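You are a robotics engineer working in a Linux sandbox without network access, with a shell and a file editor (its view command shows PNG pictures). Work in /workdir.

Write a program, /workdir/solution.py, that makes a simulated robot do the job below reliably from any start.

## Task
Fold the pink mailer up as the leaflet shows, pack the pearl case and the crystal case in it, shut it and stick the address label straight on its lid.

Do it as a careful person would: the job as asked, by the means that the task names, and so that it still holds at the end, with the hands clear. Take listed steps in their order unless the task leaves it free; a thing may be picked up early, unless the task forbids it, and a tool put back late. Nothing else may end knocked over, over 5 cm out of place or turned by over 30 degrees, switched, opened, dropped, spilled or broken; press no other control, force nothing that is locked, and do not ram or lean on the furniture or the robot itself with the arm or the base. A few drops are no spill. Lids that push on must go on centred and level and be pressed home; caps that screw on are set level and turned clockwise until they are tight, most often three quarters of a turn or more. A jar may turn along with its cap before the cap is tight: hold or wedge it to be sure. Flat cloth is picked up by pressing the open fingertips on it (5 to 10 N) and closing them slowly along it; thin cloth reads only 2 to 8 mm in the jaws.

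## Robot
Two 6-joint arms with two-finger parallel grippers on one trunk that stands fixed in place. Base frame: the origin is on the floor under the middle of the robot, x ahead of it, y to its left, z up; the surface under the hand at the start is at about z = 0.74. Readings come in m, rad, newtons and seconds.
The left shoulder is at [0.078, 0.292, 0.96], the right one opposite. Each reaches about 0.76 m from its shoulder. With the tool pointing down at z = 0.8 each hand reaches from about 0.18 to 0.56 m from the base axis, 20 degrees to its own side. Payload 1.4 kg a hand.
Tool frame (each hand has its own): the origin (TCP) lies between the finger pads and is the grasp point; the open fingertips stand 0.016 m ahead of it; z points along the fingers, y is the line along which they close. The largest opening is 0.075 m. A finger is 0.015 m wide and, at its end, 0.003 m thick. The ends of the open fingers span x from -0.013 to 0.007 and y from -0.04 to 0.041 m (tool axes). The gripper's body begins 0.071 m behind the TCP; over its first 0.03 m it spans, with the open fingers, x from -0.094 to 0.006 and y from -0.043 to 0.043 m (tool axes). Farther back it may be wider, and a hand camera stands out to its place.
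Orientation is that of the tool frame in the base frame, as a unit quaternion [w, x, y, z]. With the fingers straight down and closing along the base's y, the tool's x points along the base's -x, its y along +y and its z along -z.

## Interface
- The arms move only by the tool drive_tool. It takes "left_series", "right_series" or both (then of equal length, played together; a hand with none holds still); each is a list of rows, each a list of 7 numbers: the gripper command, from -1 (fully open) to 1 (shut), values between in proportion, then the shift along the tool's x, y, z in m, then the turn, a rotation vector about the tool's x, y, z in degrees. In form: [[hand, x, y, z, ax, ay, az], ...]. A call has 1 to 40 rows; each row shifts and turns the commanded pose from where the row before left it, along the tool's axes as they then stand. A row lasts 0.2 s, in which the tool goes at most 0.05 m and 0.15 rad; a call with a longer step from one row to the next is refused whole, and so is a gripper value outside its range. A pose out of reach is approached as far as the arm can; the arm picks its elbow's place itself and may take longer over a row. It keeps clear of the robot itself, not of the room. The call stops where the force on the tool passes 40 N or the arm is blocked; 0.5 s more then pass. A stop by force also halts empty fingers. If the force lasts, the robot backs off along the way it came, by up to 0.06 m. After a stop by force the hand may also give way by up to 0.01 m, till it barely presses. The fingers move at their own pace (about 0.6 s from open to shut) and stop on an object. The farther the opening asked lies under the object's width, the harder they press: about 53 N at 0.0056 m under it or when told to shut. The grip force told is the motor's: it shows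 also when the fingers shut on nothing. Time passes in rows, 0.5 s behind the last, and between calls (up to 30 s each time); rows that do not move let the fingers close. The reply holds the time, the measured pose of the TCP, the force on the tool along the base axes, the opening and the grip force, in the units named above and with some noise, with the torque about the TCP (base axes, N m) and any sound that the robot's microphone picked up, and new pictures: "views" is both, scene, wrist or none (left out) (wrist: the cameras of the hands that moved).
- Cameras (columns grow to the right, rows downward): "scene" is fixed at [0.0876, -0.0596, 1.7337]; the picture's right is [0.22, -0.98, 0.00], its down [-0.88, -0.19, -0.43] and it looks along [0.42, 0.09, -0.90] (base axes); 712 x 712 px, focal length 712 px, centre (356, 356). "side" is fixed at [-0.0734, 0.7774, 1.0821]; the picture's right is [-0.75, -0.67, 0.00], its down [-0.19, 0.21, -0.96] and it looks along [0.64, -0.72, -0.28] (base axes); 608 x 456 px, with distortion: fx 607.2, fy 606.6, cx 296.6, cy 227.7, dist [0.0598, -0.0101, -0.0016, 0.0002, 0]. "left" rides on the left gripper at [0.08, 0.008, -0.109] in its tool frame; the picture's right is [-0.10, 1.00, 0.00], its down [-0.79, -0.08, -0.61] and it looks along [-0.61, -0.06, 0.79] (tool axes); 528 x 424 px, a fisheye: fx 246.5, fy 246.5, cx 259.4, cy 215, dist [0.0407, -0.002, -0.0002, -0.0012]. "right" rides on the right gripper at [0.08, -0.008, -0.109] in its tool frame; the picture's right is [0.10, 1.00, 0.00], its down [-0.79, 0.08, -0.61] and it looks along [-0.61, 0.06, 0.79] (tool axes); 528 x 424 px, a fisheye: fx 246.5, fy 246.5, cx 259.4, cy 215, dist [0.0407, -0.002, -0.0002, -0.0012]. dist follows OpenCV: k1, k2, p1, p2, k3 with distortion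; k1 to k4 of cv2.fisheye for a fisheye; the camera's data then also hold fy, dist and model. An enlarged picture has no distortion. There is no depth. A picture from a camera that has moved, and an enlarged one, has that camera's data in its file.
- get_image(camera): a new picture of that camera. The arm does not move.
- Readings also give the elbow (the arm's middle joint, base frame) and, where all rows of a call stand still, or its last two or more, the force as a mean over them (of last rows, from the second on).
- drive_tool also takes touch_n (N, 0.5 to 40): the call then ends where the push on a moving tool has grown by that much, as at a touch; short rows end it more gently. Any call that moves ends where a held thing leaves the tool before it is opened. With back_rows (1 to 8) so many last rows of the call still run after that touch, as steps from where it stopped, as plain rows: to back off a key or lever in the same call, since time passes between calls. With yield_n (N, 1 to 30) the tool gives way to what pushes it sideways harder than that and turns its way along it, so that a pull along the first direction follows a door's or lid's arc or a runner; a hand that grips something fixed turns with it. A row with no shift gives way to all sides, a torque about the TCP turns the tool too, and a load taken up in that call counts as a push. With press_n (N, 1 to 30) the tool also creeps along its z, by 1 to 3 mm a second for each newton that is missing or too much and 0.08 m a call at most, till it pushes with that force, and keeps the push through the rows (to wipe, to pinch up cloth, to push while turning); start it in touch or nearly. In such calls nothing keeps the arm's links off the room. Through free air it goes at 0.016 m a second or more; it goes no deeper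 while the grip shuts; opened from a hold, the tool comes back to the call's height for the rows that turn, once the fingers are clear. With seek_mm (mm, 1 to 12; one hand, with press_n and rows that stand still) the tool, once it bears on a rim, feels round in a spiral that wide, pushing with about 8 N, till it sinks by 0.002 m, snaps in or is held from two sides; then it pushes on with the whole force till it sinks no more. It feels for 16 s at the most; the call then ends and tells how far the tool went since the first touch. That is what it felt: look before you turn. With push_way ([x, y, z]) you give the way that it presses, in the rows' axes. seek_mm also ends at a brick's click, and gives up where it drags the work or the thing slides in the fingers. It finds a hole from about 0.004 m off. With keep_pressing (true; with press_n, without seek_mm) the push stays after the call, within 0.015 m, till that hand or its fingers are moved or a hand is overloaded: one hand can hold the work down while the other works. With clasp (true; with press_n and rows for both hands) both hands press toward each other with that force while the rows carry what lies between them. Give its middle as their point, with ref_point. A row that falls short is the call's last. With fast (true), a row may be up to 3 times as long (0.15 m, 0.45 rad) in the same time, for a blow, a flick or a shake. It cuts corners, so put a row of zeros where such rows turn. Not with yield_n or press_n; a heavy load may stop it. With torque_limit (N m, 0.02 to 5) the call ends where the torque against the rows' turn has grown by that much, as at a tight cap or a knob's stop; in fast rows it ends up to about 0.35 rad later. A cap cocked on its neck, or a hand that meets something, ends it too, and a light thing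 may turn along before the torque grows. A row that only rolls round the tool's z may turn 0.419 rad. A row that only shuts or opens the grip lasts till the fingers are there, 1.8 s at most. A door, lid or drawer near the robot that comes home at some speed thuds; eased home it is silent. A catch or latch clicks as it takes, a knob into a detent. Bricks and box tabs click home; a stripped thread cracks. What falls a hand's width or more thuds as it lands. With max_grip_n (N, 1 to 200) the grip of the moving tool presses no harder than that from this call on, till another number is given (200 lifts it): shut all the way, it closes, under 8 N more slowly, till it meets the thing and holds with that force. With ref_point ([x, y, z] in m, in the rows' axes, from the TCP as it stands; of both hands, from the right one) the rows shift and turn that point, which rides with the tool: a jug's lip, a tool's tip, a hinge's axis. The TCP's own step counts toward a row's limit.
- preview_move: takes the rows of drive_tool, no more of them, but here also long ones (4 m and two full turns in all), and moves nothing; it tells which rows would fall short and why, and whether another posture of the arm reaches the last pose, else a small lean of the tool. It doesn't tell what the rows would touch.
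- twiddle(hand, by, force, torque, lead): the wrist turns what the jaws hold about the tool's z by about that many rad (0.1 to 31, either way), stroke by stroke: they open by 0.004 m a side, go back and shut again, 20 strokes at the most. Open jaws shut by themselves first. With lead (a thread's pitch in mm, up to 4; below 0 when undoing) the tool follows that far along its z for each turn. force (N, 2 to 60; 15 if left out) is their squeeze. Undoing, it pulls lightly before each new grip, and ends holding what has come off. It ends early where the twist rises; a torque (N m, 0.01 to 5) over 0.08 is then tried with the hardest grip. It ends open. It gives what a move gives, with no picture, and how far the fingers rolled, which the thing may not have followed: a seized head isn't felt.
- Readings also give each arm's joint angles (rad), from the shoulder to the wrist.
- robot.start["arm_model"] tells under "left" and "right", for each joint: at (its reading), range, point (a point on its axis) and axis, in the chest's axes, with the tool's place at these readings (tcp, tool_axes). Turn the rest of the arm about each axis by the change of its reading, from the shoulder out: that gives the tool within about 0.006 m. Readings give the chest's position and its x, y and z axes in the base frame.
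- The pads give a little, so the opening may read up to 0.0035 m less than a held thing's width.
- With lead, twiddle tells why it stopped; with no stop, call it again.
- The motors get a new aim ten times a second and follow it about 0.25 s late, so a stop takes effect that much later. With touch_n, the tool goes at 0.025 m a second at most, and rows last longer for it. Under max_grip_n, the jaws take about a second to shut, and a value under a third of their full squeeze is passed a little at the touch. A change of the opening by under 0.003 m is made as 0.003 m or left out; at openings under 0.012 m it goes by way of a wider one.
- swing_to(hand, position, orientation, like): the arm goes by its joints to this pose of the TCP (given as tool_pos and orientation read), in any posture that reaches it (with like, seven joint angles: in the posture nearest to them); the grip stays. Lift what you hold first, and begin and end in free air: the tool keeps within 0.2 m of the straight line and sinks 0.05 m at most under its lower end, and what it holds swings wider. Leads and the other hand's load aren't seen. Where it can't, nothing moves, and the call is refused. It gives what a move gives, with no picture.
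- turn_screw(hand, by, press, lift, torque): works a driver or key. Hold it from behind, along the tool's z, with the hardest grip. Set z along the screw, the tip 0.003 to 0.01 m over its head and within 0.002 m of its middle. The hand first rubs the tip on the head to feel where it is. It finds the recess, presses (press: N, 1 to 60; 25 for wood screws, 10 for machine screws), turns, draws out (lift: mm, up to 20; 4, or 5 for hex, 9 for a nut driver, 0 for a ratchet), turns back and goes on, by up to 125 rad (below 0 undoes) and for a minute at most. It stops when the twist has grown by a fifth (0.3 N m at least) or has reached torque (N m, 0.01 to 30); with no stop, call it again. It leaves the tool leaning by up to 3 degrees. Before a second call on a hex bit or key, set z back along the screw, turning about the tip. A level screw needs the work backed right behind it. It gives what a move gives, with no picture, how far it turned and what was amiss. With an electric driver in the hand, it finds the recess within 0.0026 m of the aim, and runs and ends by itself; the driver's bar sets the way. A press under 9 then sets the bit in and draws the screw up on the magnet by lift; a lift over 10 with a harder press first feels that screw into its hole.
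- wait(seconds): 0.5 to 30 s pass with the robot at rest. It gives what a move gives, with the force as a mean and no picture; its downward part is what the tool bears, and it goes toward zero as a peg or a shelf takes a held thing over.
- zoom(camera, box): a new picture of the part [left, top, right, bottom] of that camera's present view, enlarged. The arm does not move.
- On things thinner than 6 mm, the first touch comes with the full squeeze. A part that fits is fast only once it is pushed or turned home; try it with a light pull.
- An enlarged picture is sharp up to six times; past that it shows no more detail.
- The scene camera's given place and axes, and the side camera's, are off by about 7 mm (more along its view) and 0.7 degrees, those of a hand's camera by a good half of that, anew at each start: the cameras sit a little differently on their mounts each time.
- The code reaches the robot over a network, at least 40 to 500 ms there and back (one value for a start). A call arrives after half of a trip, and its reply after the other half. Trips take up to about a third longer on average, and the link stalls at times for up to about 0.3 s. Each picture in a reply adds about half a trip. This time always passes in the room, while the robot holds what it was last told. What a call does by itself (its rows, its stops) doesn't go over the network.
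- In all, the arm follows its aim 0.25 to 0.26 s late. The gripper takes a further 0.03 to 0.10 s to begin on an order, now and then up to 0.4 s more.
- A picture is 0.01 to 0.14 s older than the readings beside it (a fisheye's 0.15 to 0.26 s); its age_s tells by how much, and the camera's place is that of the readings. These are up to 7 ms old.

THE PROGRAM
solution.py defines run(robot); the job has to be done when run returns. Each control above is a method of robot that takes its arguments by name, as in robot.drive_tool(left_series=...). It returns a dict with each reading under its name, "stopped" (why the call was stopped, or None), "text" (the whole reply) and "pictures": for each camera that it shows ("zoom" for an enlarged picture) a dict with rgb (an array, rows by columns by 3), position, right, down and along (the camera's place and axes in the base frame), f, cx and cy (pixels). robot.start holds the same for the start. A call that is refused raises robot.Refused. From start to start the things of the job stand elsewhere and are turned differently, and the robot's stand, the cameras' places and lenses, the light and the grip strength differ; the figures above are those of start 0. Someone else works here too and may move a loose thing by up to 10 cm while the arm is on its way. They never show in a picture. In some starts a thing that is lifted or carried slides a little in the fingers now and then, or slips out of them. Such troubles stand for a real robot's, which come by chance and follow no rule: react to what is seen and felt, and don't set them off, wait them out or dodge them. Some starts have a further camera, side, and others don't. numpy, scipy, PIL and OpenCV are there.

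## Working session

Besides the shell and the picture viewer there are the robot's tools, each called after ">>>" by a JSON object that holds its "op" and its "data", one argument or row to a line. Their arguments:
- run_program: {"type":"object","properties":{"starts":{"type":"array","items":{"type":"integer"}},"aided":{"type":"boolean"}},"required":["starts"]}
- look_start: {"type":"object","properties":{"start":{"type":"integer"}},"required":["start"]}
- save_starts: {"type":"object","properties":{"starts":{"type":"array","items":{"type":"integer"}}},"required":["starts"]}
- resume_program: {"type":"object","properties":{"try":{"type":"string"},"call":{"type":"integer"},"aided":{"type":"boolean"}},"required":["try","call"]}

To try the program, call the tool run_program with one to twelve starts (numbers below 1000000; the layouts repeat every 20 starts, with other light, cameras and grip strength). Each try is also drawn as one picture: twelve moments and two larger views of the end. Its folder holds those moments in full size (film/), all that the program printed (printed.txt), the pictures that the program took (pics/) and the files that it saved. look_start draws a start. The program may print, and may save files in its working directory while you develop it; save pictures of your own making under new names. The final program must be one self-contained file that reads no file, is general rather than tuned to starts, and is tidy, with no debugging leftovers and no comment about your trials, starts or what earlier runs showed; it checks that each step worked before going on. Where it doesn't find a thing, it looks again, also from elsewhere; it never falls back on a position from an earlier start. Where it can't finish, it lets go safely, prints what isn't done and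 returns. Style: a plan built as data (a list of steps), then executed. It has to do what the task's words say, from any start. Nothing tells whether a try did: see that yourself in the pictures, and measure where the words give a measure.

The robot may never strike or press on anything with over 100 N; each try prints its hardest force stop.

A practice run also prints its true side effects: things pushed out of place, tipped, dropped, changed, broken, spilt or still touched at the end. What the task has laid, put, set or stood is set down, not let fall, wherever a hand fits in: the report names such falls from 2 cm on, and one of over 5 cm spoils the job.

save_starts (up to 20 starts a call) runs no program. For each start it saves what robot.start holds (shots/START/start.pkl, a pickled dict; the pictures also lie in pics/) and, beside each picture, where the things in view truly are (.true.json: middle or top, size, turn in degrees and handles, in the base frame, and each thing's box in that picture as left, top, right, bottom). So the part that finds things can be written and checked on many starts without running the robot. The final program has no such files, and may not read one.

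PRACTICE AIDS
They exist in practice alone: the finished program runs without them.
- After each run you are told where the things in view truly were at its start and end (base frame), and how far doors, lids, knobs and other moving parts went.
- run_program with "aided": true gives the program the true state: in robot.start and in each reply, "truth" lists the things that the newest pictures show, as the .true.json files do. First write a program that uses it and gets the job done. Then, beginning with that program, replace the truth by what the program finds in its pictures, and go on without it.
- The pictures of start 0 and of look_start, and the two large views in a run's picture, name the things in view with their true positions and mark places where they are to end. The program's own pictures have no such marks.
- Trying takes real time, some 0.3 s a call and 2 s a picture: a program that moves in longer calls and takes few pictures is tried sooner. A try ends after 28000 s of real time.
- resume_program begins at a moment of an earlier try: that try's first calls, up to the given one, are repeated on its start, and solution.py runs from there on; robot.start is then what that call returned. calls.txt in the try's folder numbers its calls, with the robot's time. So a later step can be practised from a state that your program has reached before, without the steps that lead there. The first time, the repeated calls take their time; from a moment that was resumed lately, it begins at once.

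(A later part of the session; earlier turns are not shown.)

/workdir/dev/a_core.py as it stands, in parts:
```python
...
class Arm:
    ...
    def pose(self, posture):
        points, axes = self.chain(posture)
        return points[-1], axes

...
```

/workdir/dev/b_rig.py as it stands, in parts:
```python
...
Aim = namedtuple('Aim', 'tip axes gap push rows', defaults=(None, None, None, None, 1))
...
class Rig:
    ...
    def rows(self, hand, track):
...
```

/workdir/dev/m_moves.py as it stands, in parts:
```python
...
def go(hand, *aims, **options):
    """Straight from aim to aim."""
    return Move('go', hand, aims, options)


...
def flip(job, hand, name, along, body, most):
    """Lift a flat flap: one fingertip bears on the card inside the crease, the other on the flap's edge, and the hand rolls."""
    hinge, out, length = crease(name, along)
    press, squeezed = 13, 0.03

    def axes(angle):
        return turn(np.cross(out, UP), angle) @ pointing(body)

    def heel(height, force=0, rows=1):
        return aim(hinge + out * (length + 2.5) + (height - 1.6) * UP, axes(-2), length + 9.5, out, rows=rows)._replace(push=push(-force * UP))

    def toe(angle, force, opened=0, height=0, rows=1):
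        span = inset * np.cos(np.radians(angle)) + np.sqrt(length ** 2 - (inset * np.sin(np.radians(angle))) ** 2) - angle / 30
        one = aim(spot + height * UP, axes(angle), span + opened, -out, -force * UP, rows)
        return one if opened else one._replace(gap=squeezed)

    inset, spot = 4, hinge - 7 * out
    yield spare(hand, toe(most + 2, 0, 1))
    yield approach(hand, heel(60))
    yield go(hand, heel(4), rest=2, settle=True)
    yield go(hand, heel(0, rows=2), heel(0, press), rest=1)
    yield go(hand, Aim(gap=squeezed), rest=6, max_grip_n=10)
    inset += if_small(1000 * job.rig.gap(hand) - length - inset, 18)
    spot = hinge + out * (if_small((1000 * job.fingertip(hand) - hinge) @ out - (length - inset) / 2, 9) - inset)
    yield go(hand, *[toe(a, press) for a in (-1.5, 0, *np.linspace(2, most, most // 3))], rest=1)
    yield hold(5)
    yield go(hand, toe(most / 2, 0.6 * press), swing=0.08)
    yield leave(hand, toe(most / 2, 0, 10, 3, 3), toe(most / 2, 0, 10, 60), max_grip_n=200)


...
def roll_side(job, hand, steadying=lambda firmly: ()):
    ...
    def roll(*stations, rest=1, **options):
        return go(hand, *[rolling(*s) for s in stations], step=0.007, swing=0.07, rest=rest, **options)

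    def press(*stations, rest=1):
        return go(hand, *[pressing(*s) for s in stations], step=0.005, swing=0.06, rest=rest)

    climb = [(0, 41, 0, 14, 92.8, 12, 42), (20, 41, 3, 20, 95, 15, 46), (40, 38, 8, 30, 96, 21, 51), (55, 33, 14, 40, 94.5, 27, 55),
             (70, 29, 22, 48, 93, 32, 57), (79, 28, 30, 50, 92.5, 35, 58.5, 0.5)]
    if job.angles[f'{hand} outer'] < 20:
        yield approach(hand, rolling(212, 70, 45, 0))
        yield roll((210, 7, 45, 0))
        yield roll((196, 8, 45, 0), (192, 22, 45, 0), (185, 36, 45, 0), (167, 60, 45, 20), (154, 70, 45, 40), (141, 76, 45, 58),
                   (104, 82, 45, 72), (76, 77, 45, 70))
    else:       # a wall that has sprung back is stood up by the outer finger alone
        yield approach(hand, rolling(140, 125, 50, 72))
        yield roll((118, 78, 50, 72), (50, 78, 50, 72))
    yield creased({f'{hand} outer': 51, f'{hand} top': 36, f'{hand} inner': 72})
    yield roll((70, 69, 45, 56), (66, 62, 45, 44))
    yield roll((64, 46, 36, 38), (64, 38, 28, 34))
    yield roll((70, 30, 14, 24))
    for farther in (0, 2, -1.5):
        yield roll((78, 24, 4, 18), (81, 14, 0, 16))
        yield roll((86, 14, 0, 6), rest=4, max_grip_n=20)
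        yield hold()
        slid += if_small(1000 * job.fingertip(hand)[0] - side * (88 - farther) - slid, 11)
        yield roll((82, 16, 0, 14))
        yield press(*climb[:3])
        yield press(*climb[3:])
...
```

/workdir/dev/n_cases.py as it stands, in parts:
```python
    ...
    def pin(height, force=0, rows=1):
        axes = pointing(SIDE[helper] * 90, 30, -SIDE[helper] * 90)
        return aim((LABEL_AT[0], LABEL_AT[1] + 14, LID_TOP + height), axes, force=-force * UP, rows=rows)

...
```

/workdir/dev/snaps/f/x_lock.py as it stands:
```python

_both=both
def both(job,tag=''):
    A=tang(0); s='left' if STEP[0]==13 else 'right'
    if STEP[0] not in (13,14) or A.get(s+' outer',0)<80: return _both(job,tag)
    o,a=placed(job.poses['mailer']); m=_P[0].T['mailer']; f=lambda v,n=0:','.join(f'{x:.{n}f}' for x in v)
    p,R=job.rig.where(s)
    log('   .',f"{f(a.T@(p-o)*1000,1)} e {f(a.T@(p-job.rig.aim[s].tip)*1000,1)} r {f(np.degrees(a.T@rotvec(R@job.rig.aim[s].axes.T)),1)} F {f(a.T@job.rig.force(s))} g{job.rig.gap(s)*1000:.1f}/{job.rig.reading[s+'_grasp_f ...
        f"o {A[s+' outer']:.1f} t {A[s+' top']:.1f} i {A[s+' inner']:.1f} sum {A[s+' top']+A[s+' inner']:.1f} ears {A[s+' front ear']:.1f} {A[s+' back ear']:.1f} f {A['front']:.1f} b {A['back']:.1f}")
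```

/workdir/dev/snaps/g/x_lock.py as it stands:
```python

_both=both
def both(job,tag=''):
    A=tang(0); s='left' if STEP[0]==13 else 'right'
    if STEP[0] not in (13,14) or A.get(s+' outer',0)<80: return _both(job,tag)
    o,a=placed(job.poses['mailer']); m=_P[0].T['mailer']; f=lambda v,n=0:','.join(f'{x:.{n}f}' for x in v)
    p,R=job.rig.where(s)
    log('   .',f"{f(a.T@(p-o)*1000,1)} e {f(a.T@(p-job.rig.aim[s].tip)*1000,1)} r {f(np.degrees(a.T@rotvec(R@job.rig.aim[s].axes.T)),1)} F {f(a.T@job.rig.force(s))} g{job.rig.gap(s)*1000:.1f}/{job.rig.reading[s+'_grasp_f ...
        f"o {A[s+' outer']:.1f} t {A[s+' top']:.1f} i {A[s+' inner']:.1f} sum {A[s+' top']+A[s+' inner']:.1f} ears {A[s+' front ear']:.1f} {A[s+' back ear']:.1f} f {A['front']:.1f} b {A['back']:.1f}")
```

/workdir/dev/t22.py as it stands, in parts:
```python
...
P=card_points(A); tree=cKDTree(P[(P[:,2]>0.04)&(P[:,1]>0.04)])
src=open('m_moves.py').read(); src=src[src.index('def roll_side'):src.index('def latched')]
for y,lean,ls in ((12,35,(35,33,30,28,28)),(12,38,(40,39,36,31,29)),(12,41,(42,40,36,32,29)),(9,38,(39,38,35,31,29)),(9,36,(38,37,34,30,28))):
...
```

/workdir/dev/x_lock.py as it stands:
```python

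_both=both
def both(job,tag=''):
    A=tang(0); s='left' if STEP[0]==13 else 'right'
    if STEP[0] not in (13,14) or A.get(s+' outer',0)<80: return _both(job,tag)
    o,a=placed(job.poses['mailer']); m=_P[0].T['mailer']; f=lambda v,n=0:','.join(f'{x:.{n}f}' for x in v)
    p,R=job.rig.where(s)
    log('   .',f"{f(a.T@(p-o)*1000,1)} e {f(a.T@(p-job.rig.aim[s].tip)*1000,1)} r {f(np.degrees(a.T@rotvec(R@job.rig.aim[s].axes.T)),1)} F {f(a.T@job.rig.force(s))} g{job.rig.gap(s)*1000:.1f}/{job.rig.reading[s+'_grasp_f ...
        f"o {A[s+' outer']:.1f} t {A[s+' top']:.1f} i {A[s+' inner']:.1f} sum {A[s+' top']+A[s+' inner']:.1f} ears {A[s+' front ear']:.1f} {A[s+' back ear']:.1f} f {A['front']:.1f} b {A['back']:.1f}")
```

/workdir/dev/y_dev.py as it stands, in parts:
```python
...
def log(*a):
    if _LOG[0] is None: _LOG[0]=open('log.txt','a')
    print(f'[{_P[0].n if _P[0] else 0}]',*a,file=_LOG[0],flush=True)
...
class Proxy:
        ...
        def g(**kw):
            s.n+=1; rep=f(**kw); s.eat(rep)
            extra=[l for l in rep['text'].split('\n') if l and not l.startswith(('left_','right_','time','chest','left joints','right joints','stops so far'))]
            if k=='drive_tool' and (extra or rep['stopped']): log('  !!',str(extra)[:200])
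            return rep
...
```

```bash
cd /workdir/dev; cat > lk4.py <<'EOF'
import glob,re,sys
for f in sorted(sum([glob.glob('../runs/'+a+'*/log.txt') for a in sys.argv[1:]],[])):
    st=0; rows={13:[],14:[]}; pose={}; clicks={13:0,14:0}; pin={13:0,14:0}
    for l in open(f):
        m=re.search(r'=== step (\d+)',l)
        if m: st=int(m[1])
        if st in rows:
            m=re.search(r'look (\S+)',l)
            if m and not rows[st]: pose[st]=m[1]
            m=re.search(r' e (\S+) r \S+ F (\S+) g(\S+)/(\d+) box (\S+) (\S+) o (\S+) t (\S+) i (\S+) sum \S+ ears (\S+) (\S+) f (\S+) b (\S+)',l)
            if m:
                rows[st].append(m)
                if int(m[4])>15 and float(m[3])<10: pin[st]+=1
    for st in rows:
        R=rows[st]
        if len(R)>7:
            e=lambda m:','.join(f'{float(x):.0f}' for x in m[1].split(','))
            print(f[8:19],st,pose.get(st),'pinches',pin[st],' | '.join(f"{e(m)} t{float(m[8]):.0f} i{float(m[9]):.0f}" for m in R[:6]),'f',R[0][12],'ears',R[0][10],R[0][11])
EOF
python3 lk4.py 113 101 104 105
```

```text
101_start42 13 344,-6,-91 pinches 0 -0,2,1 t8 i37 | 2,5,4 t16 i62 | 2,7,3 t13 i117 | 2,5,1 t12 i136 | 6,5,4 t38 i130 | 2,4,3 t56 i123 f 86.0 ears 95.0 94.8
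101_start42 14 345,-1,-91 pinches 1 1,1,2 t9 i35 | -1,4,8 t17 i58 | -1,5,7 t15 i112 | -1,5,5 t14 i134 | -2,2,2 t46 i126 | -1,2,2 t55 i124 f 89.8 ears 95.2 93.5
101_start44 13 367,-1,-90 pinches 0 -0,1,-2 t10 i39 | 1,4,3 t18 i65 | 2,6,2 t15 i116 | 2,4,-0 t14 i136 | 7,4,3 t39 i129 | 3,4,2 t56 i124 f 86.6 ears 93.6 92.2
101_start44 14 414,58,-90 pinches 1 -1,2,3 t8 i37 | -2,4,7 t20 i57 | -3,5,6 t21 i108 | -4,4,5 t19 i129 | -9,6,8 t34 i131 | -6,6,7 t54 i125 f 90.5 ears 97.0 93.4
101_start50 13 358,-20,-89 pinches 1 -0,1,1 t8 i35 | 1,4,6 t18 i54 | 2,7,5 t18 i109 | 1,4,3 t17 i130 | 6,5,4 t39 i129 | 3,4,3 t55 i124 f 84.4 ears 93.4 93.0
101_start50 14 385,-4,-79 pinches 0 -1,1,3 t8 i38 | -2,4,7 t18 i57 | -4,5,5 t18 i109 | -5,4,4 t15 i131 | -10,7,6 t35 i131 | -6,7,5 t54 i124 f 90.0 ears 95.2 92.0
101_start51 13 390,-1,-88 pinches 1 2,-1,1 t9 i37 | 3,2,5 t18 i58 | 3,5,6 t15 i110 | 2,2,2 t13 i134 | 5,5,4 t38 i129 | 2,4,3 t55 i124 f 85.0 ears 96.8 92.2
101_start51 14 428,136,-90 pinches 2 0,2,4 t8 i39 | -2,6,9 t16 i54 | -4,6,10 t17 i101 | -6,5,8 t16 i126 | -10,8,10 t30 i133 | -6,8,8 t54 i125 f 89.8 ears 96.9 93.7
101_start52 13 370,2,-89 pinches 0 -0,1,3 t9 i36 | 0,4,7 t19 i60 | 1,6,7 t18 i109 | 0,3,4 t15 i132 | 5,2,3 t44 i126 | 2,2,2 t57 i123 f 83.7 ears 94.2 93.6
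101_start52 14 360,77,-90 pinches 0 -1,1,3 t8 i36 | -4,4,6 t18 i58 | -4,5,5 t16 i111 | -4,4,3 t15 i132 | -9,7,6 t35 i131 | -6,6,5 t52 i125 f 89.6 ears 94.7 92.7
101_start58 13 399,-39,-88 pinches 0 1,1,2 t8 i37 | 3,3,6 t16 i59 | 3,7,6 t14 i111 | 3,4,4 t12 i133 | 6,7,6 t34 i131 | 3,5,4 t54 i125 f 86.0 ears 94.9 92.2
101_start58 14 None pinches 2 1,1,1 t9 i38 | -0,5,5 t28 i56 | -2,7,6 t59 i70 | -1,6,3 t68 i84 | -5,4,1 t68 i102 | -2,3,1 t71 i109 f 87.9 ears 98.8 95.8
104_start58 14 None pinches 5 1,1,2 t8 i38 | -0,5,5 t29 i55 | -2,6,6 t61 i68 | -3,5,4 t68 i82 | -6,3,2 t70 i102 | -4,3,2 t72 i109 f 87.9 ears 98.8 95.8
105_start58 13 398,-40,-89 pinches 1 1,1,2 t8 i37 | 3,3,5 t17 i60 | 3,6,6 t14 i110 | 2,4,4 t13 i134 | 6,6,6 t35 i131 | 4,5,4 t53 i125 f 86.0 ears 94.9 92.2
105_start58 14 None pinches 1 -0,1,0 t11 i42 | -1,5,7 t24 i58 | -2,7,7 t22 i108 | -2,7,4 t20 i128 | -4,5,5 t42 i127 | -2,4,4 t56 i124 f 88.1 ears 98.8 95.8
113_start60 13 348,-14,-94 pinches 0 -0,2,2 t8 i39 | 1,5,6 t18 i61 | 1,7,6 t15 i111 | 0,5,3 t14 i135 | 1,3,3 t41 i127 | -2,2,2 t56 i123 f 84.7 ears 94.0 94.1
113_start60 14 355,-0,-91 pinches 0 -1,2,2 t8 i38 | -2,5,6 t17 i57 | -3,5,6 t17 i109 | -4,5,5 t16 i129 | -7,7,7 t36 i131 | -5,7,5 t54 i125 f 89.9 ears 94.8 93.8
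113_start62 13 382,-139,-108 pinches 0 0,2,-0 t9 i37 | 3,5,4 t19 i58 | 2,8,4 t17 i112 | 2,5,3 t16 i132 | 5,7,7 t34 i131 | 2,7,5 t56 i124 f 84.1 ears 95.2 96.1
113_start63 13 351,-17,272 pinches 1 -0,1,5 t7 i35 | 2,3,8 t18 i57 | 3,6,7 t16 i110 | 3,4,4 t14 i132 | 6,3,2 t38 i130 | 3,2,1 t56 i124 f 85.1 ears 96.6 91.2
113_start63 14 None pinches 1 -1,2,3 t8 i40 | -2,5,7 t16 i58 | -4,6,7 t14 i112 | -5,5,4 t12 i134 | -5,3,3 t39 i129 | -2,3,2 t55 i124 f 87.8 ears 96.8 91.6
113_start64 13 378,-2,271 pinches 0 0,1,2 t8 i41 | 2,5,7 t14 i61 | 3,8,6 t12 i115 | 3,7,3 t11 i135 | 7,4,4 t37 i130 | 3,4,3 t56 i124 f 85.1 ears 93.8 92.2
113_start65 13 347,-19,-90 pinches 1 -2,-1,-2 t11 i35 | 2,4,5 t27 i51 | 2,7,5 t40 i89 | 2,4,2 t39 i113 | 6,4,2 t38 i130 | 3,4,1 t55 i124 f 87.0 ears 92.8 92.3
113_start65 14 349,92,-84 pinches 1 -1,4,3 t9 i122 | -4,4,2 t8 i139 | -6,6,3 t36 i130 | -3,5,2 t54 i125 | -2,4,-0 t52 i124 | 1,1,-2 t39 i117 f 89.6 ears 92.0 94.5
113_start66 13 375,-40,-91 pinches 16 0,2,4 t8 i37 | 2,5,8 t21 i56 | 3,6,7 t59 i68 | 3,5,6 t68 i82 | 6,4,5 t71 i99 | 3,5,4 t71 i110 f 85.7 ears 96.2 92.0
113_start69 13 345,-23,-92 pinches 1 2,1,3 t9 i37 | 4,4,8 t16 i58 | 2,6,6 t10 i118 | 3,4,5 t11 i133 | 5,6,5 t41 i127 | 2,5,4 t55 i124 f 82.7 ears 96.0 93.2
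113_start69 14 348,97,-90 pinches 1 0,1,2 t7 i35 | -2,4,7 t19 i54 | -5,4,7 t17 i108 | -5,4,6 t17 i128 | -9,6,8 t36 i131 | -6,6,7 t54 i125 f 89.7 ears 95.2 93.5
```

```bash
cd /workdir/dev; cat > /tmp/e.py <<'EOF'
import sys; sys.path.insert(0,'/workdir/dev'); from ed import *
sub('m_moves.py', """(185, 36, 45, 0), (167, 60, 45, 20), (154, 70, 45, 40), (141, 76, 45, 58),
                   (104, 82, 45, 72), (76, 77, 45, 70))
""", """(185, 38, 45, 0), (168, 62, 45, 20), (154, 75, 45, 40), (138, 86, 45, 58),
                   (104, 96, 45, 72), (68, 93, 45, 66))
        yield roll((57, 79, 45, 57))
""", """    yield roll((70, 69, 45, 56), (66, 62, 45, 44))
    yield roll((64, 46, 36, 38), (64, 38, 28, 34))
""", """    yield roll((55, 63, 45, 58))        # closing in on the inner wall's crease spares the top's, which must not give way first
    yield roll((60, 49, 38, 45))
    yield roll((64, 38, 28, 34))
""")
EOF
python3 /tmp/e.py; ./bld -r 113_start66 13 -s 15 x_lock.py
```

```text
resume: try 113_start66 call 373
built 159338
```

>>> {"op": "resume_program", "data": {
  "try": "113_start66",
  "call": 373,
  "aided": true
}}

```text
start 66: the program ran to its end; ended at 895 s after 84 calls; force stops 4, the hardest at 40 N; side effects: none; picture: runs/115_start66/film.png
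truly, at the start (base frame, m): pink mailer middle [0.317, -0.095, 0.741], turned -2.0 degrees; pearl case middle [0.557, 0.241, 0.748], turned -165.0 degrees; pink mailer inside top [0.317, -0.091, 0.742], turned -2.0 degrees; crystal case middle [0.273, 0.255, 0.748], turned -124.0 degrees; address label middle [0.536, -0.3, 0.815], turned -114.0 degrees; pink mailer front wall middle [0.315, -0.174, 0.741], turned to 0.0 degrees (shut 90.0, open 0.0); pink mailer right front ear middle [0.427, -0.176, 0.741], turned to -0.0 degrees (shut 90.0, open 0.0); pink mailer right outer wall middle [0.437, -0.099, 0.741], turned to -0.0 degrees (shut 90.0, open 0.0); pink mailer tuck flap middle [0.324, 0.137, 0.741], turned to -0.0 degrees (shut 90.0, open 0.0); pink mailer right wall top middle [0.467, -0.1, 0.741], turned to 0.0 degrees (shut 90.0, open 0.0); pink mailer lid middle [0.322, 0.062, 0.741], turned to -0.0 degrees (shut 90.0, open 0.0); pink mailer left front ear middle [0.203, -0.17, 0.741], turned to -0.0 degrees (shut 90.0, open 0.0); pink mailer right inner wall middle [0.496, -0.1, 0.741], turned to 0.0 degrees (shut 90.0, open 0.0); pink mailer back wall middle [0.319, -0.016, 0.741], turned to -0.0 degrees (shut 90.0, open 0.0); pink mailer left lid wing middle [0.219, 0.066, 0.741], turned to 0.0 degrees (shut 90.0, open 0.0); pink mailer right back ear middle [0.431, -0.02, 0.741], turned to 0.0 degrees (shut 90.0, open 0.0)
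truly, at the end (base frame, m): pink mailer middle [0.37, -0.04, 0.741], turned -89.0 degrees; pearl case middle [0.557, 0.241, 0.748], turned -165.0 degrees; pink mailer inside top [0.374, -0.04, 0.742], turned -89.0 degrees; crystal case middle [0.273, 0.255, 0.748], turned -124.0 degrees; address label middle [0.536, -0.3, 0.815], turned -114.0 degrees; pink mailer right lid wing middle [0.425, -0.141, 0.848], turned to 0.3 degrees (shut 90.0, open 0.0); pink mailer left lid wing middle [0.422, 0.063, 0.848], turned to 0.1 degrees (shut 90.0, open 0.0); pink mailer left wall top middle [0.368, 0.049, 0.796], turned to 83.7 degrees (shut 90.0, open 0.0); pink mailer right wall top middle [0.372, -0.13, 0.796], turned to 83.6 degrees (shut 90.0, open 0.0); pink mailer left front ear middle [0.339, 0.048, 0.767], turned to 89.5 degrees (shut 90.0, open 0.0); pink mailer left outer wall middle [0.368, 0.052, 0.769], turned to 89.5 degrees (shut 90.0, open 0.0); pink mailer right outer wall middle [0.372, -0.133, 0.769], turned to 89.5 degrees (shut 90.0, open 0.0); pink mailer left inner wall middle [0.368, 0.046, 0.77], turned to 95.5 degrees (shut 90.0, open 0.0); pink mailer right back ear middle [0.401, -0.129, 0.767], turned to 89.5 degrees (shut 90.0, open 0.0); pink mailer right inner wall middle [0.372, -0.126, 0.77], turned to 95.6 degrees (shut 90.0, open 0.0); label feeder middle [0.576, -0.317, 0.777], turned -114.0 degrees
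truly, parts that move: pink mailer front wall turns from 90 (shut) to 0 (open) degrees: 0 at the start, 0 to 144.5 on the way, 89.4 at the end; pink mailer right front ear turns from 90 (shut) to 0 (open) degrees: -0 at the start, -19.6 to 162.3 on the way, 89.5 at the end; pink mailer right outer wall turns from 90 (shut) to 0 (open) degrees: -0 at the start, -0.1 to 90.6 on the way, 89.5 at the end; pink mailer tuck flap turns from 90 (shut) to 0 (open) degrees: -0 at the start, -0 to 0.3 on the way, 0.2 at the end; pink mailer right wall top turns from 90 (shut) to 0 (open) degrees: 0 at the start, -1.8 to 84.9 on the way, 83.6 at the end; pink mailer lid turns from 90 (shut) to 0 (open) degrees: -0 at the start, -1.5 to 0.2 on the way, -1.2 at the end; pink mailer left front ear turns from 90 (shut) to 0 (open) degrees: -0 at the start, -19.6 to 162.5 on the way, 89.5 at the end; pink mailer right inner wall turns from 90 (shut) to 0 (open) degrees: 0 at the start, -0.1 to 136.1 on the way, 95.6 at the end
```

```bash
cd /workdir/dev; sed -i 's/R\[:6\]/R[:8]/' lk4.py; python3 lk4.py 115; ./sm 115
```

```text
115_start66 13 376,-41,-90 pinches 0 -0,0,1 t8 i31 | -2,0,1 t19 i46 | 1,3,7 t20 i61 | 2,3,6 t20 i86 | 2,3,5 t19 i112 | 2,2,4 t17 i132 | 6,5,7 t34 i132 | 3,5,6 t52 i126 f 85.7 ears 96.2 92.0
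115_start66 14 None pinches 0 0,1,0 t8 i35 | 0,2,1 t14 i47 | -1,3,5 t14 i67 | -2,3,4 t13 i94 | -4,4,5 t11 i117 | -4,4,4 t9 i136 | -8,7,6 t33 i132 | -5,7,5 t53 i125 f 87.9 ears 96.3 93.0
115_start66 #13 clickclick #14 clickclick {END OK} [457 calls]
```

```bash
cd /workdir/dev; cat > /tmp/e.py <<'EOF'
import sys; sys.path.insert(0,'/workdir/dev'); from ed import *
sub('m_moves.py', """(104, 96, 45, 72), (68, 93, 45, 66))
        yield roll((57, 79, 45, 57))
""", """(104, 98, 45, 72), (70, 97, 45, 66))
        yield roll((58, 79, 45, 57))
""", "roll((55, 63, 45, 58))", "roll((58, 62, 45, 55))", "roll((60, 49, 38, 45))", "roll((62, 48, 38, 43))",
"""    yield go(hand, Aim(gap=squeezed), rest=6, max_grip_n=10)
""", """    yield go(hand, Aim(gap=squeezed), *[toe(a, press, rows=2) for a in (-2, -1.5, -1, -0.5)], rest=2, max_grip_n=6)
""", "for a in (-1.5, 0, *np.linspace(2, most, most // 3))]", "for a in (0, 1, *np.linspace(2, most, most // 3))]", "inset, spot = 4, hinge - 7 * out", "inset, spot = 7, hinge - 7 * out")
EOF
python3 /tmp/e.py; ./bld -s 9 x_lock.py
```

```text
built 131907
```

```bash
cd /workdir/dev; ls; wc -l [a-s]_*.py; cat bld
```

```text
a_core.py
aims.pkl
ap
attic
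b_rig.py
beam.pkl
bld
c_flat.py
clr.py
d_cal.py
dry
dryall
e_card.py
ed.py
exp1.py
f_see.py
fl.py
g_room.py
lg
lk.py
lk2.py
lk3.py
lk4.py
looks.py
m_moves.py
mont
n_cases.py
off.py
p_job.py
seg
sm
snap
snaps
t1.py
t10.py
t11.py
t12.py
t13.py
t14.py
t15.py
t16.py
t17.py
t18.py
t19.py
t2.py
t20.py
t21.py
t22.py
t23.py
t24.py
t25.py
t26.py
t27.py
t28.py
t29.py
t3.py
t30.py
t4.py
t5.py
t6.py
t7.py
t8.py
t9.py
t_bm.py
t_fd.py
t_tr.py
t_v.py
vl.py
x_cal2.py
x_exp.py
x_f1.py
x_flip.py
x_lk2.py
x_lk3.py
x_lk4.py
x_lock.py
x_p3.py
x_peel.py
x_peel2.py
x_peel3.py
x_prev.py
x_t1.py
x_truth.py
y_dev.py
   260 a_core.py
   189 b_rig.py
   123 c_flat.py
   129 d_cal.py
    66 e_card.py
   404 f_see.py
    76 g_room.py
   432 m_moves.py
   123 n_cases.py
   650 p_job.py
  2452 total
#!/usr/bin/env python3
"""bld [-r RUN STEP] [-s STOP] extra.py ... : build dev solution from parts ([a-x]_*.py) + extras; prints the resume call"""
import sys,glob,os,pickle,base64,zlib,py_compile,re
os.chdir('/workdir/dev'); a=sys.argv[1:]; res='None'; stop=99
while a and a[0] in('-r','-s'):
    if a[0]=='-r':
        run=glob.glob('/workdir/runs/'+a[1]+'*')[0]; raw=open(f'{run}/ck_{int(a[2]):02d}.pkl','rb').read(); res=repr(base64.b64encode(zlib.compress(raw)).decode())
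        print('resume: try',os.path.basename(run),'call',pickle.loads(raw)[2]); a=a[3:]
    else: stop=int(a[1]); a=a[2:]
parts=[f for f in sorted(glob.glob('[a-s]_*.py'))]
src=''.join(open(f).read() for f in parts+['y_dev.py']+a)+f'\nSTOP={stop}\nRESUME={res}\n'
compile(src,'solution.py','exec'); open('/workdir/solution.py','w').write(src); print('built',len(src))
```

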